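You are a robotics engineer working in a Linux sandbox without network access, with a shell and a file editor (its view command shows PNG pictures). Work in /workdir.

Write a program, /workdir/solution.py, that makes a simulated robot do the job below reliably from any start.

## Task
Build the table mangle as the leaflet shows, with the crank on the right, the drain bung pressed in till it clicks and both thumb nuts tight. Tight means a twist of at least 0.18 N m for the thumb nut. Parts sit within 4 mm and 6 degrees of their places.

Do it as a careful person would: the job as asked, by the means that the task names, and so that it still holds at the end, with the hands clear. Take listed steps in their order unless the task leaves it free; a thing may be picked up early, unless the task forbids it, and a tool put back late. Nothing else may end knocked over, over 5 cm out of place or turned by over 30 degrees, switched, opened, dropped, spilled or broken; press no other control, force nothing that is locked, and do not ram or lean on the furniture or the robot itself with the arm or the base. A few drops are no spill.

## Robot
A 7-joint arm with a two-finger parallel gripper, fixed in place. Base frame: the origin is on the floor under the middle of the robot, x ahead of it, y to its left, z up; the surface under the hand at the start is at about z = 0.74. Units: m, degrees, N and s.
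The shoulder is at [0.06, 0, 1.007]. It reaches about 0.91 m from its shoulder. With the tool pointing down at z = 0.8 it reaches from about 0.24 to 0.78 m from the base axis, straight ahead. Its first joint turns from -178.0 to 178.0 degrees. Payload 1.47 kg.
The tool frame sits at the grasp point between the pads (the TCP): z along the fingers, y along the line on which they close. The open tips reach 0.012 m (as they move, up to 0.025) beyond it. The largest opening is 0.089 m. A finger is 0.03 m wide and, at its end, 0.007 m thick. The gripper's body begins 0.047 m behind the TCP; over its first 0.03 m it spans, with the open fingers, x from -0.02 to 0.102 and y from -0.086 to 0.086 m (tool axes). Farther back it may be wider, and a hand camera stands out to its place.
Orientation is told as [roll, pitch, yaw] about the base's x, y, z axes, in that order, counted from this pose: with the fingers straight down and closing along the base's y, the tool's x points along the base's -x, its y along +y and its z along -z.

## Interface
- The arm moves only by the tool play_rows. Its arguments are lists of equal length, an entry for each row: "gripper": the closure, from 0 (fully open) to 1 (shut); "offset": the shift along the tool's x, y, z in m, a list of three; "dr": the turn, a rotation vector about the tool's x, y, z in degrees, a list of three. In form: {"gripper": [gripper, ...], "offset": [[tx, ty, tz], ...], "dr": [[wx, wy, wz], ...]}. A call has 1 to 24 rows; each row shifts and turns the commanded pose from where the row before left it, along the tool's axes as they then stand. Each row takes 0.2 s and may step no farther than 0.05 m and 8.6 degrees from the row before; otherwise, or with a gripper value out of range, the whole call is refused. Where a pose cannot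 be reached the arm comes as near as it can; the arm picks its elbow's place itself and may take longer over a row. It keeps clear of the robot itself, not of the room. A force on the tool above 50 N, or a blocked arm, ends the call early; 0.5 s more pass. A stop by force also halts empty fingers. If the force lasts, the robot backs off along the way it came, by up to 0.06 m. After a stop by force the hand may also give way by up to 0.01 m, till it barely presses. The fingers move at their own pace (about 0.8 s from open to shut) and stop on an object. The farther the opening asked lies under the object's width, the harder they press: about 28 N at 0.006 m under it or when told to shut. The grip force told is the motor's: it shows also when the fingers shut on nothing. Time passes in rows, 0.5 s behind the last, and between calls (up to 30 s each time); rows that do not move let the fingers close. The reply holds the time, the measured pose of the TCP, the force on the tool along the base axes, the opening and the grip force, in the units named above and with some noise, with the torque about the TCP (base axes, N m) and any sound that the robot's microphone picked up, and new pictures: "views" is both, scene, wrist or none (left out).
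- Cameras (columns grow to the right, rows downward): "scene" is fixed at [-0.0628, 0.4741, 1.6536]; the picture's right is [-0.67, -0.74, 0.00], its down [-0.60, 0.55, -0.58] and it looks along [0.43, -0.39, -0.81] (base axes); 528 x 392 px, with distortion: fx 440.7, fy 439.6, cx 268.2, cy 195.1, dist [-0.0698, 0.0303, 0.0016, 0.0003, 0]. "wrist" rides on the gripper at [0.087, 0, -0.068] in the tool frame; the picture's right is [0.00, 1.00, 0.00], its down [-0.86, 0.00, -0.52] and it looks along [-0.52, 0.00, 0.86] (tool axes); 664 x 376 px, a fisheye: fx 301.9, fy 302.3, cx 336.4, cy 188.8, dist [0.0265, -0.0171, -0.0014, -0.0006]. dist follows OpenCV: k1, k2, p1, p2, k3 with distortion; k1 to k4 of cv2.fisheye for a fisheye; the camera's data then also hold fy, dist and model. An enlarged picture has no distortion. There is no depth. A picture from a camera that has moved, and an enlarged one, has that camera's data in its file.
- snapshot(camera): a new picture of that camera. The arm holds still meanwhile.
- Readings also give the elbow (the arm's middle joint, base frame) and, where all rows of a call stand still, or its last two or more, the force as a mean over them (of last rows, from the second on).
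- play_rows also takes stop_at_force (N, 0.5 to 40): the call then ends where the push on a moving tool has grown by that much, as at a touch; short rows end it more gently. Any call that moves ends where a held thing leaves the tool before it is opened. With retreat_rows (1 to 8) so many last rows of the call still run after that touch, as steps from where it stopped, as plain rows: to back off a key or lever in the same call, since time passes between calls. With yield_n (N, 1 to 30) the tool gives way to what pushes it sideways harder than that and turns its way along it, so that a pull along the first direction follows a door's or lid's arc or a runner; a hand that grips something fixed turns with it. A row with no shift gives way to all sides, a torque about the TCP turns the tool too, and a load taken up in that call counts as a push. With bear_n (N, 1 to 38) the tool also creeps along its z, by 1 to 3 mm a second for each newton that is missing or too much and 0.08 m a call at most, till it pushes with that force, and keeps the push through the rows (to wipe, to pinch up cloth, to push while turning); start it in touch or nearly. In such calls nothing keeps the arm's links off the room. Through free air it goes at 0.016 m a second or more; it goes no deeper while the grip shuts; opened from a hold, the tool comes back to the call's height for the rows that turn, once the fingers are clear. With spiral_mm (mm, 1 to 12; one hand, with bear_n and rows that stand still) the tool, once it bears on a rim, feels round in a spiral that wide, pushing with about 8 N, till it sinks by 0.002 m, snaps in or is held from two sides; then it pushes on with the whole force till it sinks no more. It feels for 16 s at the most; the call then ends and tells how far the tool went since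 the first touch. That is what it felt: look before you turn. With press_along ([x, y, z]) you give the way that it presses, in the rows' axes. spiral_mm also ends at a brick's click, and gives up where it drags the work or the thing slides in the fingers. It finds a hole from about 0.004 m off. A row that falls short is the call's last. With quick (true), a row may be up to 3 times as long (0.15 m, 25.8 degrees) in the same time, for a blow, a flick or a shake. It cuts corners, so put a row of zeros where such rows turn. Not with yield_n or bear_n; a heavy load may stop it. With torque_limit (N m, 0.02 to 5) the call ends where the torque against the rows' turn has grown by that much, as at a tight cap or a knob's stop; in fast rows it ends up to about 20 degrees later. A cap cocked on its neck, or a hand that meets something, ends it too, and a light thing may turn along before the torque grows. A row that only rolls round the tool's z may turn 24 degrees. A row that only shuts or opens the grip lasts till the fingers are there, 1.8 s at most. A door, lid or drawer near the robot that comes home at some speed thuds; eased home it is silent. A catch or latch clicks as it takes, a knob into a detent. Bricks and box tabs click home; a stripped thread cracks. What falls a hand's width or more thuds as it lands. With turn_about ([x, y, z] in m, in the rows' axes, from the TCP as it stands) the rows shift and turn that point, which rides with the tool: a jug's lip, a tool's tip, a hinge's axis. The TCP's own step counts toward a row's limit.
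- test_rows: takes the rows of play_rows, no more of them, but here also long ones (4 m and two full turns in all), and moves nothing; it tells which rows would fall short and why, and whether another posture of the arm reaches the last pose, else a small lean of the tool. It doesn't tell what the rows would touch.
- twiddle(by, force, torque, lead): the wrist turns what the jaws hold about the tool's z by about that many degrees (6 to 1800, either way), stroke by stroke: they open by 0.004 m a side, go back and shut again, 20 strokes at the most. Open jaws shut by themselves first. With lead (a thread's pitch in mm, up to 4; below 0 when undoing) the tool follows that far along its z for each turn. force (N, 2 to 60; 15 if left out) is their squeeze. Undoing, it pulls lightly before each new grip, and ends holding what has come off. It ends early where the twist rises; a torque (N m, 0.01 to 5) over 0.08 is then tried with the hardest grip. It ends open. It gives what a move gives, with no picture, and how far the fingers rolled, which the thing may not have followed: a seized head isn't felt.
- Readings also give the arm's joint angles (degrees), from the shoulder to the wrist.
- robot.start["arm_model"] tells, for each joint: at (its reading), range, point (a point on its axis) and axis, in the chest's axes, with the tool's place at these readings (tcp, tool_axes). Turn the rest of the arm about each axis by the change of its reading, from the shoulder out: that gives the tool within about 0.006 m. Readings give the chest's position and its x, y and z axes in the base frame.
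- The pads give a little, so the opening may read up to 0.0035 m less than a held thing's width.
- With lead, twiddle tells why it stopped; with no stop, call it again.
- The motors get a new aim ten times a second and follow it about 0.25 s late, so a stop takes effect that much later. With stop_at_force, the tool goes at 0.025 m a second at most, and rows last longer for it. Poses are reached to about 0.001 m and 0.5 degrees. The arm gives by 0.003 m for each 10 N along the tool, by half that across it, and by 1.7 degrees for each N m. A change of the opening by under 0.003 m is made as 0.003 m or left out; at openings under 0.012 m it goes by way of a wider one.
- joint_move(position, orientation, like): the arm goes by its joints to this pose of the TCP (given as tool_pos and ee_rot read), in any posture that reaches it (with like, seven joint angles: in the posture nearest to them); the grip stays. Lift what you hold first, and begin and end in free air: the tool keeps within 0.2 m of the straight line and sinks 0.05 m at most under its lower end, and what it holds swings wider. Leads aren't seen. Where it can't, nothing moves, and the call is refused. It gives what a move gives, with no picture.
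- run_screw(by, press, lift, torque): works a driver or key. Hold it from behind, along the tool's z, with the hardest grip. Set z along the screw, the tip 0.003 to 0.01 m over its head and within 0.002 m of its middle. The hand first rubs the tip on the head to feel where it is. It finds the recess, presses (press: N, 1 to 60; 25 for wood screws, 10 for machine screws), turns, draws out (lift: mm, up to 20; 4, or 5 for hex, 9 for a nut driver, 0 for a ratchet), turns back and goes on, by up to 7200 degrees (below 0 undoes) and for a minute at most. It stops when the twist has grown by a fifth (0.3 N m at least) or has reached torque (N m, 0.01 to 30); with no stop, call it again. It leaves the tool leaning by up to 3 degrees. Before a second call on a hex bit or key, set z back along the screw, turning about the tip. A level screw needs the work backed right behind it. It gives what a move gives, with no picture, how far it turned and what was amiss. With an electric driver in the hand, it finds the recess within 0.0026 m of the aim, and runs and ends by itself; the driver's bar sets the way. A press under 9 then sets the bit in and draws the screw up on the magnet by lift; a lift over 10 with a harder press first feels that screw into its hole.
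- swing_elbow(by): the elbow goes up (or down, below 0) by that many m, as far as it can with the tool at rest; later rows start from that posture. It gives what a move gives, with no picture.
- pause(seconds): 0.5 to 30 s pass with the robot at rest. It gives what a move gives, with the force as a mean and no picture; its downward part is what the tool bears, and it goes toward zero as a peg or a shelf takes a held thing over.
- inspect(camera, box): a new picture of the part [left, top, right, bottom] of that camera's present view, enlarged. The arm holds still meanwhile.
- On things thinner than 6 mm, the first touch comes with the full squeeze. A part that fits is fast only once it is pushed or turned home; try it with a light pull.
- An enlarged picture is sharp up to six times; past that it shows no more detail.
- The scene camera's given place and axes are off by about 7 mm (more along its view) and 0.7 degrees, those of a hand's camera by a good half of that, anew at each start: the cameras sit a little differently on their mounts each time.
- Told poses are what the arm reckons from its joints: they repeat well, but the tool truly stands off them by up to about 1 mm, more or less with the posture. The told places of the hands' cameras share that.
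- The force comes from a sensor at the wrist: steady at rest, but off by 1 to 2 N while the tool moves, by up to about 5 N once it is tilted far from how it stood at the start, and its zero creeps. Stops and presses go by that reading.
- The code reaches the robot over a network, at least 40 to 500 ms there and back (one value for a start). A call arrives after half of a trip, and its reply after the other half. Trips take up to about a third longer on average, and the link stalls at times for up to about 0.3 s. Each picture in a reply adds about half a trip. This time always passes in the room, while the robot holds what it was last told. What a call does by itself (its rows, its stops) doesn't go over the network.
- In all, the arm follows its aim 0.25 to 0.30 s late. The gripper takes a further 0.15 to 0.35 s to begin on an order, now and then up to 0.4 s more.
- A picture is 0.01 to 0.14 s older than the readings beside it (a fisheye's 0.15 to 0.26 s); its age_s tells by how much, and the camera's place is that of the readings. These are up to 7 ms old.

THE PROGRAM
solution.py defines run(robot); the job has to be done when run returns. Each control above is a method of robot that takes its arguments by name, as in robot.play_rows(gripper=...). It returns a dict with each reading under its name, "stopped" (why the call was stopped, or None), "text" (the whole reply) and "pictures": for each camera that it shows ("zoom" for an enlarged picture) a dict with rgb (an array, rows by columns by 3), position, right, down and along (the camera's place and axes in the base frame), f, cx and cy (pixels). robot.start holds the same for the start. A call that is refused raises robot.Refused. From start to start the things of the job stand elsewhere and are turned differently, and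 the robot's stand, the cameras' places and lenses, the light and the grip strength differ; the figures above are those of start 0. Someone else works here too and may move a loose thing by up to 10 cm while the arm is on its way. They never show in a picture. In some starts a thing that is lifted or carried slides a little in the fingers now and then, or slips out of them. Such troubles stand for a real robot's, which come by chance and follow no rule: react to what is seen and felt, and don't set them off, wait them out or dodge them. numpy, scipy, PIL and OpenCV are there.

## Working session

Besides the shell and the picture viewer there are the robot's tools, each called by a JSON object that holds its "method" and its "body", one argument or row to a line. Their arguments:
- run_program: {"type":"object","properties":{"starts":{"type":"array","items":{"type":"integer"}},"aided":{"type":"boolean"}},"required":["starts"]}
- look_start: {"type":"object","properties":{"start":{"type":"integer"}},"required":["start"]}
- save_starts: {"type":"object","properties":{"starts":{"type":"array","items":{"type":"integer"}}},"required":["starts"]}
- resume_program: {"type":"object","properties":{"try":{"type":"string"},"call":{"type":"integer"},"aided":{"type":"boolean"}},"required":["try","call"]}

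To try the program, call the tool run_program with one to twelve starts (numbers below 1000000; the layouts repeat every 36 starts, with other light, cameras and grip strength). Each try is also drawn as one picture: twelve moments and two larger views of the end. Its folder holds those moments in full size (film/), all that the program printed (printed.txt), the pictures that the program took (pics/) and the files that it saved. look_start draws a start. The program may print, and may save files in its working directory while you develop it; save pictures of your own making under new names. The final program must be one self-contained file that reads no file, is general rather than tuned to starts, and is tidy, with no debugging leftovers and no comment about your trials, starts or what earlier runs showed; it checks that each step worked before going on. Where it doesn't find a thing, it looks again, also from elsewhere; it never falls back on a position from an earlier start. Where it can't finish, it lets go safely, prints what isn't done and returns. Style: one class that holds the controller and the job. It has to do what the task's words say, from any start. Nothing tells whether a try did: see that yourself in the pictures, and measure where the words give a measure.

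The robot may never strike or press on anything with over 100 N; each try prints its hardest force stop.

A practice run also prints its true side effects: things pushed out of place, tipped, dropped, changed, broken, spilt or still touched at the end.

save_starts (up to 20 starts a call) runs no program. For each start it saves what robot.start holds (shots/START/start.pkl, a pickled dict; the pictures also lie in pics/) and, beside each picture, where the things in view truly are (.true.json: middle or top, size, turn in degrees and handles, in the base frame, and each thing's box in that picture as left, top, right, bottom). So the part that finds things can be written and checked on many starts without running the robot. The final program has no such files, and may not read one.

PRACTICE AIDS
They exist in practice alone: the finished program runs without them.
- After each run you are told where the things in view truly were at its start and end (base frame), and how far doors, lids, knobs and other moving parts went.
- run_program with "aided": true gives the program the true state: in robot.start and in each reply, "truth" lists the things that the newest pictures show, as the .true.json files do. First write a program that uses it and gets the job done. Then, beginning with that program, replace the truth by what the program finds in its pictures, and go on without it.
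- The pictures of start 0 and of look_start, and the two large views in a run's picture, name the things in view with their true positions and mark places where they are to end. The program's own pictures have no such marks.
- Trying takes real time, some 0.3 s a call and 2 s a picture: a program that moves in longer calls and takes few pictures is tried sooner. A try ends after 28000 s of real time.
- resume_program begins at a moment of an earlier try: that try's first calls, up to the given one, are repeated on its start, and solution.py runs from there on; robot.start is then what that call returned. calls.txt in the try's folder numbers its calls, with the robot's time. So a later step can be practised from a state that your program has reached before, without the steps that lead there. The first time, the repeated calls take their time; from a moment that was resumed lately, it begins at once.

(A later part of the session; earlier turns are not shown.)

```bash
cd /workdir; sed -n 1,420p src/e_class.py
```

```text
# ---------------------------------------------------------------- the controller and the job

SECOND_TRIES = ((0, 0), (0, 0), (0, 1), (0, -1), (1.5, 0), (-1.5, 0))
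NUT_TWIST = 0.27
CARRY_HEIGHT = 55.0
TRIES = 8


class MangleBuilder:
    """The controller and the job. A step that goes wrong raises RuntimeError and is tried again."""

    def __init__(self, robot):
        self.robot = robot
        self.heard = ""
        self.read(robot.start)
        self.aim = self.tool
        self.opening = FULL_OPENING
        self.wide = view_of(robot.start["pictures"]["wrist"])
        self.camera = inv(self.tool) @ self.wide.pose
        self.forearm = model_of(forearm_solids(), 8)
        self.frame_model = model_of(frame_solids(), 2)
        self.neighbours = model_of(neighbour_solids(), 6)
        self.crank = model_of(crank_solids(), 1.5)
        self.crank_room = model_of(crank_room_solids(), 6)
        self.kinds = kit()
        self.frame = None
        self.parts = []
        self.stands = []
        self.rails = []
        self.misses = []
        self.snags = []
        self.held = None

    # ------------------------------------------------------------ moving

    def read(self, reply):
        self.reply = reply
        self.tool = shift(*np.array(reply["tool_pos"]) * 1000)
        self.tool[:3, :3] = Rotation.from_euler("xyz", reply["ee_rot"], degrees=True).as_matrix()
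        self.tool = self.tool @ spin("y", 180)
        self.heard += str(reply.get("heard", ""))
        self.gap = reply["finger_gap"] * 1000
        self.force = np.array(reply.get("mean force", reply["ft_force"]))

    def play(self, *poses, pace=45.0, still=0, **options):
        """Goes straight through the poses, pace mm a row; gives why it was stopped, if it was."""
        rows = []
        for pose in poses:
            change = inv(self.aim) @ pose
            turn = turn_of(change)
            count = int(np.ceil(max(norm(change[:3, 3]) / pace, norm(turn) / 8, 0.1)))
            rows += [(twist(-turn * k / count)[:3, :3] @ change[:3, 3] / count / 1000, turn / count)
                     for k in range(count)]
            self.aim = pose
        rows += [(np.zeros(3), np.zeros(3))] * still
        for first in range(0, len(rows), 24):
            batch = rows[first:first + 24]
            self.read(self.robot.play_rows(gripper=[1 - self.opening / FULL_OPENING] * len(batch),
                                           offset=[row[0].tolist() for row in batch],
                                           dr=[row[1].tolist() for row in batch], **options))
            if self.reply["stopped"]:
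                self.aim = self.tool
                return self.reply["stopped"]
        return None

    def move(self, *poses, pace=45.0, still=0):
        """A move through free air, which has to arrive."""
        stopped = self.play(*poses, pace=pace, still=still)
        self.check_load()
        miss = inv(self.aim) @ self.tool
        if stopped or norm(miss[:3, 3]) > 6 or norm(turn_of(miss)) > 3:
            self.aim = self.tool
            raise RuntimeError(stopped or "the arm fell short")

    def bodies(self, tool, gap=None):
        """The hand and what it holds, at a tool pose."""
        gap = self.gap if gap is None else gap
        load = [(self.held.kind.model, tool @ self.held.in_hand)] if self.held else []
        return [(hand_model(), tool), (fingers_model(round(max(gap, 0))), tool), *load]

    def things(self, *but):
        """The frame and the parts whose places are known."""
        return [(self.frame_model, self.frame)] + [
            (part.kind.model, part.pose) for part in self.parts
            if part is not self.held and not any(part is other for other in but)]

    def obstacles(self, *but):
        return [*self.things(*but), (self.neighbours, self.frame), *self.rails]

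    def lifted(self, tool, floor, margin):
        """The tool pose raised till the hand and its load are over the floor height and clear of things."""
        low = lowest_point(self.bodies(tool)) - BOARD_HEIGHT
        obstacles, height = self.obstacles(), max(low, floor)
        while height < 225 and clearance(self.bodies(within_reach(shift(z=height - low) @ tool)),
                                         obstacles, margin) < margin:
            height += 20
        return shift(z=height - low) @ tool

    def travel(self, goal, still=0, margin=20.0):
        """Crosses to the goal no higher than it has to, leaving and arriving straight up and down."""
        self.aim = start = self.tool
        turn = norm(turn_of(inv(start) @ goal))
        floor, spacing = (CARRY_HEIGHT, 30) if self.held else (100, 40)
        if norm(goal[:2, 3] - start[:2, 3]) < 40 and turn < 30:
            floor, margin = 0, min(clearance(self.bodies(end), self.obstacles(), margin) for end in (start, goal)) - 2
        level = blend(start, goal, 2 + int(max(norm(goal[:3, 3] - start[:3, 3]) / spacing, turn / 7.5)))
        lifts = np.array([self.lifted(pose, floor, margin)[2, 3] - pose[2, 3] for pose in level])
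        heights = np.array([pose[2, 3] for pose in level])
        needed = np.maximum(heights, maximum_filter1d((heights + lifts) * (lifts > 0), 3))
        arch = np.minimum(np.maximum.accumulate(needed), np.maximum.accumulate(needed[::-1])[::-1])
        way = [within_reach(shift(z=rise) @ pose) for rise, pose in zip(arch - heights, level)]
        self.move(*way, goal, pace=49, still=still)

    def bring(self, goal, margin=20.0):
        """Carries the held part to the goal. Rather than over the work, it goes low round its back."""
        model = self.held.kind.model
        here, there = (apply(inv(self.frame) @ tool @ self.held.in_hand, model.middle) for tool in (self.tool, goal))
        side, back = np.sign(here[0]), 100 + 0.4 * self.gap
        if abs(here[0]) > 125 and side * there[0] < 50:
            stops = [side * (140 + model.radius)] * int(here[1] < 90) + [1.4 * there[0]]
            for x in stops:
                stop = shift(*self.frame[:3, :3] @ ((x, back, 0) - there)) @ goal
                self.travel(within_reach(self.lifted(stop, CARRY_HEIGHT, 20)))
        self.travel(goal, 3, margin)

    def settle(self, goal, tolerance=0.6):
        """Brings the measured pose onto the goal. Each try comes in anew, which frees the joints' friction."""
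        self.move(goal, pace=20, still=2)
        aside = shift(*2 * unit(np.cross(UP, goal[:3, 3])) + 2 * UP)
        for _ in range(4):
            miss = inv(self.tool) @ goal
            if norm(goal[:2, 3] - self.tool[:2, 3]) < tolerance and norm(miss[:3, 3]) < 1 and norm(turn_of(miss)) < 0.3:
                return
            aim = self.aim @ shift(*0.7 * miss[:3, 3]) @ twist(0.7 * turn_of(miss))
            self.move(aside @ aim, aside @ aim, aim, still=2)

    def sink(self, depth, force=5.0, pace=4.0, up=UP):
        """Goes straight down till it has gone the depth or meets the force; gives the depth left."""
        start = self.tool[:3, 3]
        stopped = self.play(shift(*-depth * up) @ self.aim, pace=pace, stop_at_force=force)
        self.check_load()
        return depth - (start - self.tool[:3, 3]) @ up if stopped else 0.0

    def bear(self, force, rows=6):
        """Presses straight down with a steady force."""
        self.play(still=rows, bear_n=force, press_along=(-UP @ self.tool[:3, :3]).tolist())
        self.aim = self.tool

    def rise(self, height, up=UP):
        self.move(within_reach(shift(*height * up) @ self.aim), pace=15)

    def set_opening(self, opening):
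        self.opening = float(np.clip(opening, 0, FULL_OPENING))
        self.play(self.aim)
        self.play(still=2)

    def check_load(self):
        """Notes a part that has left the fingers."""
        if self.held and self.gap < self.held.width - 4:
            part, self.held = self.held, None
            part.pose = self.tool @ part.in_hand
            self.lose(part)
            raise RuntimeError(f"the {part.kind.name} slipped out of the fingers")

    def get_ready(self, azimuth):
        """Brings the arm into its plain elbow-up posture, high over the table and well before the shelf."""
        self.play(within_reach(shift(z=max(0, READY_PLACE[2] - self.tool[2, 3])) @ self.tool))
        self.play(self.aim @ spin("z", -self.reply["joint angles"][6] / 2))
        way = [spin("z", angle) @ shift(*READY_PLACE) @ hand_at(0)
               for angle in np.linspace(bearing_of(self.tool[:3, 3]), azimuth, 4)]
        self.play(*blend(self.aim, way[0], 6), *way)
        joints = [azimuth, *READY_JOINTS[1:]]
        if abs(np.subtract(self.reply["joint angles"], joints)).max() > 15:
            self.read(self.robot.joint_move(position=(way[-1][:3, 3] / 1000).tolist(),
                                            orientation=[0, 0, wrap(azimuth + 180)], like=joints))
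        self.aim = self.tool

    # ------------------------------------------------------------ looking

    def picture(self, point, radius):
        """An enlarged picture from the hand's camera of what is within the radius of the point."""
        local = apply(inv(self.tool @ self.camera), point)
        half = np.clip(self.wide.focal[0] * np.arctan(radius / norm(local)), 120, self.wide.size[1] / 2 - 1)
        spot = np.clip(pixels(self.wide, local), half, self.wide.size - half)
        box = [int(edge) for edge in (*(spot - half), *(spot + half))]
        view = view_of(self.robot.inspect(camera="wrist", box=box)["pictures"]["zoom"])
        view.pose = self.tool @ self.camera
        view.fingers = [(fingers_model(round(max(self.gap, 0))), self.tool)]
        return view

    def look(self, point, turn=0.0, lean=-10.0, distance=330.0, radius=240.0, insist=False):
        """Looks at a point from above, the camera turned by about that much from the far side."""
        choices = []
        for less, more, farther in product((1,) if insist else (1, 0.75, 0.5), range(-30, 31, 10), (0, 40, 80)):
            hand = hand_at(bearing_of(point) + turn * less, lean + more)
            tool = shift(*point - apply(hand, CAMERA_PLACE + (distance + farther) * CAMERA_AXIS)) @ hand
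            choices.append((60 * strain(tool) ** 4 + abs(more) + 40 * (1 - less) + farther / 3, tool))
        for _, tool in sorted(choices, key=lambda choice: choice[0]):
            if clearance(self.bodies(tool), self.obstacles(), 25) >= 25:
                self.travel(tool, still=3)
                return self.picture(point, radius)
        raise RuntimeError("there is no room to look from")

    def spot_frame(self, view):
        """The frame's rough pose, its back away from the robot, from one wide picture."""
        spots = np.array(list(product(range(200, 900, 15), range(-600, 601, 15), [BOARD_HEIGHT + 13])))
        red = paint_at(view, "red", project(view, spots)[None], 3)[0]
        guesses = []
        for _ in range(3):
            spot = spots[red.argmax()]
            red[norm(spots - spot, axis=1) < 80] = 0
            for turn in (-30, 0, 30):
                pose = shift(*spot[:2], BOARD_HEIGHT) @ spin("z", bearing_of(spot) - 90 + turn)
                guesses.append(search(self.frame_model, pose, [view], (50, 50, 0, 0, 0, 20), paint="red", rounds=6))
        return max(guesses, key=lambda guess: guess[1])[0]

    def find_frame(self, scene):
        """Finds the frame and, from several sides of it, the hand camera's mounting error.

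        Gives the views, or nothing if they do not bear out what the scene picture suggested.
        """
        self.frame = self.spot_frame(view_of(scene))
        self.get_ready(bearing_of(self.frame[:3, 3]))
        views = []
        for x, turn, lean in ((0, 0, -20), (-30, 85, 0), (-120, 0, 0), (120, 0, 0), (30, -85, 0)):
            views.append(self.look(apply(self.frame, [x, 0, 70]), turn, lean, 340))
            spread = (45, 45, 0, 0, 0, 5) if len(views) == 1 else (10, 10, 0, 0, 0, 2)
            self.frame, _ = search(self.frame_model, self.frame, views, spread, paint="red", rounds=6)
        found = fit(self.frame_model, self.frame, views, (10, 10, 0.5, 0, 0, 3),
                    reaches=(16, 12, 9, 7, 5, 4, 3, 3), mount_doubt=(4, 4, 8, 0.7, 0.7, 0.7))
        if found.support < 0.4:
            return None
        self.frame, self.camera = found.pose, inv(self.tool) @ views[-1].pose
        return views

    def survey(self):
        """Finds the frame and the parts; if the frame does not show, the arm makes way for a new picture."""
        scene = self.robot.start["pictures"]["scene"]
        for azimuth in (-70, 70, 0):
            views = self.find_frame(scene)
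            if views:
                self.find_parts(views)
                self.stands = [(part.kind.model, part.pose) for part in self.parts
                               if not part.kind.small and part.kind.name != "pan"]
                self.rails = [(model_of(rail_solids(), 2), shift(*(part.pose - self.frame)[:2, 3]) @ self.frame)
                              for part in self.loose(self.kinds["guard"])]
                return
            self.get_ready(azimuth)
            scene = self.robot.snapshot(camera="scene")["pictures"]["scene"]
        raise RuntimeError("the frame was not found")

    # ------------------------------------------------------------ keeping track of the parts

    def forget(self, part):
        self.parts = [other for other in self.parts if other is not part]

    def lose(self, part):
        """Forgets a part that may have fallen, but for where to start looking."""
        self.forget(part)
        part.kind.lost_at = apply(part.pose, part.kind.model.middle)
        self.unsettle(part.kind, shift(z=BOARD_HEIGHT + 15 - part.kind.lost_at[2]) @ part.pose, 30)

    def missing(self, kind):
        return kind.count - sum(part.kind is kind for part in self.parts)

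    def match(self, kind, spot, turn, views, fallen):
        """The best way to lay a kind of part over what the views show round a spot.

        A part that has fallen may lie any way up, and tilted too.
        """
        blockers = self.things()
        views = sorted(views, key=lambda view: norm(project(view, spot) / view.size - 0.5)
                       - unhidden(view, spot + block((-9, 9), (-9, 9), [0]), blockers).sum())[:3]
        axes = spin("z", bearing_of(self.frame[:3, 0]) + turn)

        def likeliest(poses, spread, count):
            guesses = [search(kind.model, pose, views, spread, blockers, axes, kind.paint, 3 if kind.small else 7)
                       for pose in poses]
            return [pose for pose, _ in sorted(guesses, key=lambda guess: -guess[1])[:count]]

        poses = []
        for rest in kind.rests if fallen or kind.name == "bung" else kind.rests[:1]:
            period = kind.period if abs(rest[2, 2]) > 0.9 or not kind.small else 360
            rise = 0 if fallen else apply(rest - kind.rests[0], kind.core)[2]
            poses += [shift(*spot + rise * UP) @ axes @ spin("z", more) @ shift(*-apply(rest, kind.core)) @ rest
                      for more in range(0, period or 1, 30 if kind.small else 180)]
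        rise, roll, pitch = kind.slack
        if kind.small:
            spread = (7, 7, 7 * fallen, 0, 0, 18)
        else:
            spread = (35, 20, 20, 25, 12, 8) if fallen else (35, 15, rise / 2, roll, pitch, 7)
        guesses = likeliest(poses, spread, 3 + 2 * fallen)
        slack = (3, 0, 0) if fallen and kind.small else kind.slack
        finds = [self.sight(kind, pose, views, blockers, 2 if kind.small else 4, slack) for pose in guesses]
        if fallen:
            if kind.small and max(found.merit for found in finds) > 0.1:
                middle = shift(*apply(guesses[0], kind.core))
                turns = Rotation.random(60 if kind.period == 0 else 150, random_state=0).as_rotvec(degrees=True)
                guesses = likeliest([middle @ twist(turn) @ shift(*-kind.core) for turn in turns],
                                    (4, 4, 4, 20, 20, 20), 5)
            for pose in guesses:
                tilted = self.sight(kind, pose, views, blockers, *((3, (6, 20, 20)) if kind.small else (8, (12, 20, 8))))
                finds.append(self.sight(kind, tilted.pose, views, blockers, 2, (3, 6, 6 if kind.small else 2)))
                finds[-1].merit -= 0.06 * kind.small
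            for found in finds:
                found.merit -= np.clip(0.06 * (self.hovering(kind, found.pose) - 1.5), 0, 0.2) * kind.small
        best = max(finds, key=lambda found: found.merit * min(1, found.count / 120))
        best.merit *= min(1, best.count / 120)
        best.pose = righted(kind, best.pose) if fallen else best.pose
        return best

    def hovering(self, kind, pose):
        """How far a part at the pose would be from resting on the board, the table or a thing."""
        body = [(kind.model, pose)]
        x, y, _ = apply(inv(self.frame) @ pose, kind.model.middle)
        height = lowest_point(body) - self.frame[2, 3]
        if abs(x) > 385 or y > 172:
            height = min(height, height + 9, key=abs)
        return min(height, abs(clearance(body, self.things(), 10))) if height > 0 else -height

    def sight(self, kind, pose, views, blockers, doubt, slack=None):
        """Measures a part that lies within about the doubt (mm) and the slack of a pose."""
        rise, roll, pitch = slack or kind.slack
        axes = spin("z", bearing_of(pose[:3, 0]))
        turn = np.degrees(0.8 * doubt / kind.model.radius)
        pose, score = search(kind.model, pose, views, (doubt, doubt, rise / 2, roll / 2, pitch / 2, turn),
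                             blockers, axes, kind.paint, rounds=4)
        found = fit(kind.model, pose, views, (doubt, doubt, 0.4 + rise, min(roll, 8), min(pitch, 8), turn),
                    blockers, axes)
        found.merit = score * found.support
        return found

    def ground(self, beyond):
        """A grid on the board, the frame's base and the pan, and with beyond also on the table round them."""
        x, y = np.meshgrid(np.arange(-399.0, 400 + 120 * beyond, 3), np.arange(-138.0, 187 + 60 * beyond, 3))
        pan = any(part.placed and part.kind.name == "pan" for part in self.parts)
        z = np.select([pan & (abs(x) < 86) & (abs(y) < 41), (abs(x) < 125) & (abs(y - 4) < 64), (x < 400) & (y < 187)],
                      [17, 13, 0], -9)
        return apply(self.frame, np.dstack([x, y, z]))

    def likely_spots(self, kind, views, fallen):
        """Where the views show the kind's paint. A fallen part may also lie up on something."""
        rest = kind.rests[2 if fallen and kind.name == "guard" else 0]
        grid = self.ground(fallen) + (apply(rest, kind.core)[2] + kind.slack[0] / 2) * UP
        count, things, high = 10 if kind.small else 2, self.things(), []
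        low = [spot[1:] for spot in paint_spots(views, kind, rest, grid, things, count)]
        for height in range(0, 190, 20 if kind.small else 36)[1:] if fallen else ():
            high += [(score, spot, turn)
                     for score, spot, turn in paint_spots(views, kind, rest, grid + height * UP, things, count)
                     if 2 < min(distance_to(model, apply(inv(pose), [spot]), 200) for model, pose in things)
                     < kind.model.radius]
        return low + [spot[1:] for spot in sorted(high, key=lambda spot: -spot[0])[:count // 2 + 1]]

    def take_stock(self, views, kinds, fallen=False):
        """Adds the missing parts of these kinds that the views show."""
        for kind in sorted(filter(self.missing, kinds), key=lambda kind: -kind.size.prod()):
            finds = []
            for spot, turn in self.likely_spots(kind, views, fallen):
                if sum(found.merit > 0.65 for found in finds) < self.missing(kind):
                    finds.append(self.match(kind, spot, turn, views, fallen))
            for found in sorted(finds, key=lambda found: -found.merit):
                misled = sum(other is kind and norm((pose - found.pose)[:3, 3]) < 15 for other, pose in self.misses)
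                if found.merit > 0.42 + 0.05 * misled and self.missing(kind) and self.is_free(kind, found.pose, fallen):
                    self.unsettle(kind, found.pose, 10 if fallen else -10)
                    self.parts.append(Record(kind=kind, pose=found.pose, placed=False, fallen=bool(self.stands),
                                             views=[]))

    def is_free(self, kind, pose, fallen):
        """Whether a part could be at the pose. A fallen one may have shoved loose parts from where they were."""
        middle = apply(pose, kind.core)
        loose = [part for part in self.parts if fallen and not part.placed]
        bodies = [(self.neighbours, self.frame), *((part.kind.model, part.pose) for part in loose)]
        return (clearance([(kind.model, pose)], self.things(*loose), 1) > -2.5 - 2.5 * fallen
                and all(distance_to(model, apply(inv(place), [middle]), 3) >= 3 for model, place in bodies))

    def unsettle(self, kind, pose, reach):
        """Notes that the loose parts within reach of a part at the pose may have been knocked."""
        for part in self.parts:
            if not part.placed and clearance([(kind.model, pose)], [(part.kind.model, part.pose)], 99) < reach:
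                part.fallen = True

    def look_round(self, point, distance, radius):
        return [self.look(point, turn, lean, distance, radius) for turn, lean in ((85, 0), (0, -25), (-85, 0))]

    def find_parts(self, views=(), sweeps=6):
        """Looks where parts were lost and then over the board, from side after side, till none is missing."""
        kinds = list(self.kinds.values())
        for kind in filter(self.missing, kinds):
            if kind.lost_at is not None:
                spot = np.array([*kind.lost_at[:2], BOARD_HEIGHT + 60])
                views, kind.lost_at = [*self.look_round(spot, 330, 220), self.look(spot, 0, 20, 330, 220)], None
                self.review(views[1])
                self.take_stock(views, [kind], fallen=True)
        sides = ((0, -10), (70, -10), (-70, -10), (0, -35), (100, 5), (-100, 5))
        for sweep, (turn, lean) in enumerate(sides[:sweeps]):
            if not any(map(self.missing, kinds)):
                return
            for x in (-270, 0, 270):
                views = [*views[-7:], self.look(apply(self.frame, [x, 20, 10]), turn, lean)]
                self.review(views[-1])
            self.take_stock(views, kinds)
            if sweep:
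                self.take_stock(views, kinds, fallen=True)

    def examine(self, part):
        """Looks closely at a fallen part from three sides to learn just how it lies."""
        kind = part.kind
        middle = apply(part.pose, kind.core)
        views = self.look_round(middle, 200 + kind.model.radius, 30 + kind.model.radius)
        self.forget(part)
        found = self.match(kind, middle, bearing_of((inv(self.frame) @ part.pose)[:3, 0]), views, True)
        if found.merit < 0.35:
            self.misses.append((kind, part.pose))
        else:
            self.parts.append(Record(kind=kind, pose=found.pose, placed=False, fallen=False, views=views))

    def review(self, view):
        """Checks the loose parts that the view shows against it, and forgets those that are gone."""
        for part in [part for part in self.parts if not part.placed]:
```

```bash
cd /workdir; sed -n 421,802p src/e_class.py
```

```text
            middle = apply(part.pose, part.kind.model.middle)
            if unhidden(view, middle + block((-12, 12), (-12, 12), [0]), self.things(part)).all():
                part.views = [] if part.kind.small else [*part.views[-2:], view]
                if self.sight(part.kind, part.pose, [view], self.things(part), 2).merit < 0.3:
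                    self.misses.append((part.kind, part.pose))
                    self.forget(part)

    def tell_ends(self, part):
        """Looks at a part's side from near, and turns its pose end for end if its mark says so."""
        kind = part.kind
        middle = apply(part.pose, kind.model.middle)
        turn = (bearing_of(part.pose[:3, 2]) - bearing_of(middle)) % 180 - 90 if abs(part.pose[2, 2]) < 0.7 else 0
        view = self.look(middle, turn, -10, 200 + kind.model.radius, kind.model.radius + 25, insist=True)
        blockers, guesses = self.things(part), []
        for pose in (part.pose, part.pose @ kind.flip):
            pose = self.sight(kind, pose, [view], blockers, 4).pose
            guesses.append((search(kind.mark, pose, [view], (1, 1, 0, 0, 0, 0), blockers)[1], pose))
        part.pose = max(guesses, key=lambda guess: guess[0])[1]

    # ------------------------------------------------------------ choosing grips

    def room(self, tool, gaps, part, pose):
        """The least gap round the hand, at these openings, on its way down to a part at a pose."""
        others = self.obstacles(part)
        models = [hand_model(), *(fingers_model(round(min(gap, FULL_OPENING))) for gap in gaps)]
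        floor = min(self.frame[2, 3] + 1, lowest_point([(part.kind.model, pose)]))
        if lowest_point([(model, tool) for model in models]) < floor + 1:
            return 0
        room = clearance([(hand_model(), tool)], [(part.kind.model, pose)], 10)
        room = clearance([(self.forearm, forearm_pose(tool))], others, room)
        for rise in (0, 15, 40, 80):
            room = clearance([(model, shift(*rise * way_out(tool)) @ tool) for model in models], others, room)
            if room < 0:
                break
        return room

    def snagged(self, tool):
        """How often the fingers have met something on their way down to about this tool pose."""
        return sum(norm((snag - tool)[:2, 3]) < 15 and tool[2, 3] < snag[2, 3] + 1
                   and abs(snag[:3, 1] @ tool[:3, 1]) > 0.9 for snag in self.snags)

    def best_way(self, part, poses, grip, most_lift=0.0, start=None):
        """Of these equal poses of a part, the one where the hand holds it with the least trouble.

        The part may stay up to most_lift above the pose if the hand has no room lower down.
        The more it has to turn from the start pose, the more it sweeps over on the way.
        """
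        best, gaps = Record(cost=np.inf), (grip.width - 1, grip.width + 2 * grip.play)
        toils = [(effort(pose @ grip.pose), pose) for pose in poses]
        toils = [(toil + (0 if start is None else norm(turn_of(inv(start) @ pose)) * part.kind.model.radius / 3000), pose)
                 for toil, pose in toils if toil < 12]
        for toil, pose in sorted(toils, key=lambda pair: pair[0]):
            if toil + 1.5 > best.cost:
                break
            for lift in np.linspace(most_lift, 0, 1 + int(3 * most_lift ** 0.4)):
                raised = shift(z=lift) @ pose
                room = self.room(raised @ grip.pose, gaps, part, raised)
                if room < min(2, 0.8 + most_lift / 40):
                    break
                cost = toil + 4 * lift / max(most_lift, 1) + 8 / room + 6 * self.snagged(raised @ grip.pose)
                if cost < best.cost:
                    best = Record(cost=cost, pose=pose, lift=lift)
        return best

    def plan(self, parts, seats, grips, most_lift=0.0):
        """The part, the grip and the ways to take it up and to put it on one of the seats that cost least."""
        best, kind = Record(cost=np.inf), parts[0].kind
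        choices = [(part, twins(kind, part.pose)) for part in parts]
        if not kind.small:
            choices = [(part, [pose]) for part, poses in choices for pose in poses]
        for grip in sorted(grips, key=lambda grip: grip.cost):
            takes = [(self.best_way(part, poses, grip), part) for part, poses in choices if grip.cost < best.cost]
            puts = [pose for seat in seats for pose in twins(kind, self.frame @ seat)
                    if abs((pose @ grip.pose)[2, 1]) < 0.3]
            for take, part in sorted(takes, key=lambda pair: pair[0].cost)[:1 if kind.small else 2]:
                if grip.cost + take.cost < best.cost:
                    put = self.best_way(part, puts, grip, most_lift, take.pose)
                    if grip.cost + take.cost + put.cost < best.cost:
                        best = Record(cost=grip.cost + take.cost + put.cost, part=part, grip=grip, take=take.pose,
                                      seat=inv(self.frame) @ put.pose, lift=put.lift)
        return best if np.isfinite(best.cost) else None

    def free_poses(self, part, rest):
        """Poses on the board with room round a part at this rest, each with a cost for how unhandy it is."""
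        model, others = part.kind.model, [*self.obstacles(part), *self.stands, (self.crank_room, self.frame)]
        middle, reach = apply(part.pose, model.middle), min(model.radius + 30, 55)
        spots = [spot for spot in apply(self.frame, block(range(-360, 361, 30), range(-115, 151, 30), [0]))
                 if all(distance_to(other, apply(inv(pose), [spot + 5 * UP]), reach) >= reach for other, pose in others)]
        spots.sort(key=lambda spot: norm(spot - middle) + abs(norm(spot[:2]) - 480))
        if part.kind.small:
            return [(rank / 20, shift(*spot) @ spin("z", turn) @ rest)
                    for rank, spot in enumerate(spots[:30]) for turn in range(0, 360, 20)]
        square = wrap(2 * (bearing_of(self.frame[:3, 0]) - bearing_of(rest[:3, 0]))) / 2
        poses = [(rank / 50 + abs(more) / 20, shift(*spot) @ spin("z", square + more) @ rest)
                 for rank, spot in enumerate(spots) for more in (0, 30, -30, 90, -90, 180)]
        return [(cost, pose) for cost, pose in poses
                if (abs(apply(inv(self.frame) @ pose, model.skin) - (0, 25, 0))[:, :2] < (400, 165)).all()
                and clearance([(model, pose)], others, 8) >= 8]

    def plan_move(self, part, grips):
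        """A way to put a part where one of the grips can take it, or one that tips it toward upright."""
        for _, group in groupby(moving_grips(part.kind, part.pose), key=lambda grip: grip.tips):
            ways = ((grip.cost + self.best_way(part, [part.pose], grip).cost, grip) for grip in group)
            for _, grip in sorted(islice((way for way in ways if way[0] < np.inf), 30), key=lambda way: way[0])[:4]:
                onward = onward_grips(part.kind, grip.rest, grips) or [grip]
                puts = [(cost + effort(put @ grip.pose) + effort(put @ other.pose), put, other)
                        for cost, put in self.free_poses(part, grip.rest) for other in onward]
                for cost, put, other in sorted(puts, key=lambda put: put[0])[:300]:
                    if cost < 16 and all(self.room(put @ each.pose, (each.width, each.width + 14), part, put) > 4
                                         for each in (other, grip)):
                        return Record(part=part, grip=grip, take=part.pose, put=put)
        raise RuntimeError(f"the hand has no room to take the {part.kind.name}")

    # ------------------------------------------------------------ taking and putting

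    def last_look(self, part, hover):
        """Goes to the hover pose and gives a picture of the part; from straight above if it is hidden from there."""
        model, eye = part.kind.model, (hover @ self.camera)[:3, 3]
        middle, skin = apply(part.pose, model.middle), apply(part.pose, model.skin)
        hidden = [hidden_by(other, apply(inv(pose), eye), apply(inv(pose), skin)) for other, pose in self.things(part)]
        view = None
        if np.any(hidden, axis=0).mean() > 0.4:
            view = self.look(middle, wrap(bearing_of(hover[:3, 0]) - bearing_of(middle)), -30, 200, model.radius + 14)
        self.travel(within_reach(hover), still=3)
        return view or self.picture(middle, model.radius + 14)

    def pick(self, plan):
        """Takes the planned part, after a last look at it from just above."""
        part, kind = plan.part, plan.part.kind
        self.opening = min(plan.grip.width + 2 * plan.grip.play, FULL_OPENING)
        part.pose = plan.take
        view = self.last_look(part, hover_over(kind, part.pose, plan.grip, 35))
        found = self.sight(kind, part.pose, [view], self.things(part), 3)
        if found.merit < (0.42 if kind.small and not part.views else 0.25) or found.firm < 0.2:
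            self.forget(part)
            raise RuntimeError(f"the {kind.name} is not where it was")
        if part.views:
            found = self.sight(kind, found.pose, [view, *part.views], self.things(part), 1.5)
        part.pose, part.views, part.home = found.pose, [], found.pose
        self.grasp(part, plan.grip)

    def grasp(self, part, grip):
        """Lowers the open fingers round a part, shuts them and lifts it."""
        goal = part.pose @ grip.pose
        up = way_out(goal)
        self.settle(hover_over(part.kind, part.pose, grip, 4), 0.4 if grip.play < 3 else 0.8)
        depth = (self.tool - goal)[:3, 3] @ up
        if self.sink(depth, up=up) > max(2, 0.25 * depth):
            self.snags.append(self.tool)
            self.rise(depth + 16, up)
            self.lose(part)
            raise RuntimeError(f"the fingers met something at the {part.kind.name}")
        self.set_opening(grip.width - 8)
        if not -4 < self.gap - grip.width < 2.5:
            self.set_opening(grip.width + 2 * grip.play)
            self.rise(depth + 16, up)
            self.lose(part)
            raise RuntimeError(f"the fingers missed the {part.kind.name}")
        part.width, part.in_hand = self.gap, inv(self.tool) @ part.pose
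        part.in_hand = self.squared(part, grip)
        self.held = part
        self.rise(30, unit(up + UP))

    def squared(self, part, grip):
        """The part's pose in the hand once the pads have centred and squared it."""
        across = (part.in_hand @ grip.pose)[:3, 1]
        pivot = shift(*apply(part.in_hand @ grip.pose, [0, 0, tip_reach(grip.width)]))
        pose = nudged(part.in_hand, pivot, [0, 0, 0, *swing(across, np.array([0.0, 1, 0]))])
        return shift(y=-pivot[1, 3]) @ pose

    def check_hold(self, view):
        """Measures where the held part sits in the hand; it may have slid down or swung."""
        part, kind = self.held, self.held.kind
        pose, blockers = self.tool @ part.in_hand, self.things()
        axes = shift(*apply(self.tool, [0, 0, tip_reach(self.gap) - 6])) @ spin("z", bearing_of(self.tool[:3, 1]) - 90)
        found = fit(kind.model, pose, [view], (0.05, 0.5, 1, 0.1, 0.1, 0.2), blockers, axes, (10, 7, 5, 4, 3))
        swings = 0 if kind.name == "spring" else 12 if kind.small else 7
        slid, _ = search(kind.model, pose, [view], (0, 0.5, 10, 0, swings, 0), blockers, axes, kind.paint, rounds=7)
        slid = fit(kind.model, slid, [view], (0.3, 0.5, 1.5, 0.3, swings / 4, 0.3), blockers, axes)
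        self.slid = slid, found
        if slid.support > found.support + 0.15:
            found = slid
        if found.support > 0.35:
            part.in_hand = inv(self.tool) @ found.pose
        return found

    def check_frame(self, view, least_count=80):
        """Measures the frame anew; it stands loose on the board."""
        blockers = [(part.kind.model, self.tool @ part.in_hand if part is self.held else part.pose)
                    for part in self.parts]
        found = fit(self.frame_model, self.frame, [view], (1, 1, 0.4, 0, 0, 0.1), blockers, self.frame,
                    reaches=(9, 7, 5, 4, 3))
        if found.support > 0.45 and found.count > least_count:
            for part in self.parts:
                if part.placed:
                    part.pose = found.pose @ inv(self.frame) @ part.pose
            self.frame = found.pose
        return found

    def let_go(self, opening, rise):
        if self.held:
            self.held.pose = self.tool @ self.held.in_hand
        self.held = None
        self.set_opening(opening)
        self.rise(rise)

    def set_down(self, pose):
        """Sets the held part down gently at a pose on the board."""
        part = self.held
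        self.travel(shift(z=25) @ pose @ inv(part.in_hand), still=3)
        self.check_hold(self.picture(apply(self.tool @ part.in_hand, part.kind.model.middle),
                                     part.kind.model.radius + 14))
        self.settle(shift(z=14) @ pose @ inv(part.in_hand))
        self.sink(21, force=4, pace=2)
        self.let_go(self.gap + 8, 45)
        part.pose = pose

    def move_aside(self, part, grips=()):
        plan = self.plan_move(part, grips)
        self.pick(plan)
        self.set_down(plan.put)
        part.fallen = True

    def plan_tilt(self, guard, seat):
        """A way to get at a fallen guard's faces with a slanting hand, whose fingers tilt it as they shut."""
        lying = guard.pose
        for tilt, pose in product((16, -16, 32, -32), (lying, lying @ shift(z=60) @ spin("y", 180))):
            guard.pose = pose @ spin("x", tilt)
            if guard.pose[2, 2] > 0.45 and clearance([(guard.kind.model, guard.pose)], self.obstacles(guard), 1) > -2:
                play = 60 * np.sin(np.radians(abs(tilt))) + 2.5
                plan = self.plan([guard], [seat], [grip_of((x, 0, 37), 0, 0, 5, play, abs(x)) for x in (0, 30, -30)])
                if plan:
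                    return plan
        guard.pose = lying
        return None

    def plan_lay(self, guard, seat):
        """A way to take a lying guard by its edges."""
        grips = []
        for x, heading, lean in product((0, 30, -30, 55, -55), (0, 180), (0, 10, -10)):
            grips.append(grip_of((x, 0, abs(lean) / 4 - 1.2), heading, lean, 60, 4, abs(x) / 10))
            grips[-1].pose = shift(z=30) @ spin("x", 90) @ grips[-1].pose
        return self.plan([guard], [seat], grips)

    def raise_guard(self, guard):
        """Stands a fallen guard up in the open; one that lies flat first goes on the rails, its edge jutting out."""
        rails = inv(self.frame) @ self.rails[0][1]
        plan = self.plan_tilt(guard, rails @ shift(y=-55))
        if plan:
            guard.pose, guard.home = plan.take, self.frame @ plan.seat
            self.opening = plan.grip.width + 2 * plan.grip.play
            self.travel(hover_over(guard.kind, guard.pose, plan.grip, 25))
            self.grasp(guard, plan.grip)
        else:
            plan = self.plan_lay(guard, rails @ shift(0, 24, RAIL_TOP + 2.5) @ spin("x", 90))
            if not plan:
                self.lose(guard)
                raise RuntimeError("the hand has no room to take the guard")
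            self.pick(plan)
        self.set_down(self.frame @ plan.seat)
        guard.fallen = True

    def loose(self, kind):
        return [part for part in self.parts if part.kind is kind and not part.placed]

    def fetch(self, kind, seats, grips, most_lift):
        """Finds a loose part of the kind and takes it in a grip that suits one of the seats."""
        for _ in range(8):
            if self.missing(kind):
                self.find_parts()
            if not self.loose(kind):
                raise RuntimeError(f"the {kind.name} was not found")
            count = len(self.parts)
            for part in self.loose(kind):
                if part.fallen:
                    self.examine(part)
            if len(self.parts) == count:
                middles = [apply(part.pose, kind.model.middle) for part in self.loose(kind)]
                self.review(self.look(np.mean(middles, axis=0)))
            if len(self.parts) < count:
                self.find_parts(sweeps=2)
                continue
            if kind.flip is not None:
                self.tell_ends(self.loose(kind)[0])
            sure = [part for part in self.loose(kind) if kind.name != "nut" or part.pose[2, 2] > 0.97]
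            plan = sure and self.plan(sure, seats, grips, most_lift)
            if plan:
                self.pick(plan)
                return plan
            if kind.name == "guard" and self.rails and self.loose(kind)[0].pose[2, 2] < 0.8:
                self.raise_guard(self.loose(kind)[0])
            else:
                self.move_aside(self.loose(kind)[0], grips)
        raise RuntimeError(f"the {kind.name} could not be taken")

    def line_up(self):
        """Measures the held part and the frame under it in one picture."""
        part = self.held
        view = self.picture(apply(self.tool @ part.in_hand, part.kind.model.middle) - 10 * UP,
                            part.kind.model.radius + 30)
        self.check_hold(view)
        self.check_frame(view, 20 if part.kind.name == "nut" else 80)

    def insert(self, plan, entry, slack=1.5, force=6.0, margin=20.0):
        """Lowers the held part to its seat, which it first can touch from the entry height over it."""
        part = plan.part
        self.bring(within_reach(shift(z=entry + 14) @ self.frame @ plan.seat @ inv(part.in_hand)), margin)
        for aside in SECOND_TRIES:
            self.line_up()
            goal = self.frame @ shift(*aside) @ plan.seat @ inv(part.in_hand)
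            self.settle(shift(z=entry + 3) @ goal, 0.45)
            beyond = 0.0 if plan.lift else 2.0
            short = self.sink(self.tool[2, 3] - goal[2, 3] - plan.lift + beyond, force) - beyond
            if slack < short < slack + 4:
                self.bear(force)
                short = self.tool[2, 3] - goal[2, 3] - plan.lift
            if short < slack:
                return
            self.move(shift(z=goal[2, 3] + entry + 14 - self.aim[2, 3]) @ self.aim, pace=10, still=3)
        raise RuntimeError(f"the {part.kind.name} does not go in")

    def release(self, plan, rise):
        """Leaves the held part at its seat and draws the hand up."""
        self.let_go(plan.grip.width + 2 * plan.grip.play, rise)
        plan.part.pose, plan.part.placed = self.frame @ plan.seat, True

    def seated(self, kind, seat):
        """The part of the kind that is taken to be at the seat, if there is one."""
        spot = apply(self.frame @ seat, kind.model.middle)
        return next((part for part in self.parts
                     if part.kind is kind and norm(apply(part.pose, kind.model.middle) - spot) < 12), None)

    def sight_seat(self, kind, seat):
        """Looks at a seat and measures a part of the kind there."""
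        view = self.look(apply(self.frame @ seat, kind.model.middle), -85 * int(seat[0, 3] / POST_X), 5,
                         220 + kind.model.radius, 45 + kind.model.radius)
        self.check_frame(view)
        blockers = self.things(self.seated(kind, seat))
        pose, score = search(kind.model, self.frame @ seat, [view], (2, 2, 0, 0, 0, 1), blockers, paint=kind.paint)
        found = fit(kind.model, pose, [view], (1, 1, 0.5, 0.5, 0.5, 0.5), blockers)
        found.off = norm(apply(found.pose, kind.model.middle) - apply(self.frame @ seat, kind.model.middle))
        found.merit = score * found.support
        if kind.name == "spring":
            found.merit = busyness(view, apply(self.frame @ seat, lathe(product(range(4, 21, 2), (2, 4, 6)), sides=12)))
        return found

    def check_seat(self, kind, seat):
        """Gives the part of the kind that is seen to sit at the seat, if one does."""
        found, part = self.sight_seat(kind, seat), self.seated(kind, seat)
        least_merit, most_off = {"pan": (0.4, 2.2), "bung": (0.4, 5.5), "spring": (0.45, 6), "nut": (0.18, 2.5)}.get(kind.name, (0.4, 3))
        if found.merit > least_merit and found.off < most_off:
            self.forget(part)
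            kind.lost_at = None
            self.parts.append(Record(kind=kind, pose=found.pose if kind.name == "pan" else self.frame @ seat,
                                     placed=True))
            return self.parts[-1]
        if part and part.placed:
            self.lose(part)
        return None

    def install(self, name, seat, grips, put, most_lift=0.0, aims=None):
        """Gets a part of that name onto its seat by means of put, unless it is seen there already.

        aims are the poses that the hand has to be able to hold it in, if not the seat itself.
        """
        kind = self.kinds[name]
        part = (self.missing(kind) or self.seated(kind, seat)) and self.check_seat(kind, seat)
        if not part:
            put(self.fetch(kind, aims or [seat], grips, most_lift))
            part = self.check_seat(kind, seat)
        if not part:
            raise RuntimeError(f"the {name} is not in its place")
        return part

    def clear_hand(self):
        """Puts back what the hand holds and straightens the arm over the table."""
        self.aim = self.tool
        if self.held:
            self.set_down(self.held.home)
        self.play(within_reach(shift(z=40) @ self.tool), pace=10)
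        self.get_ready(bearing_of(self.frame[:3, 3]))
```

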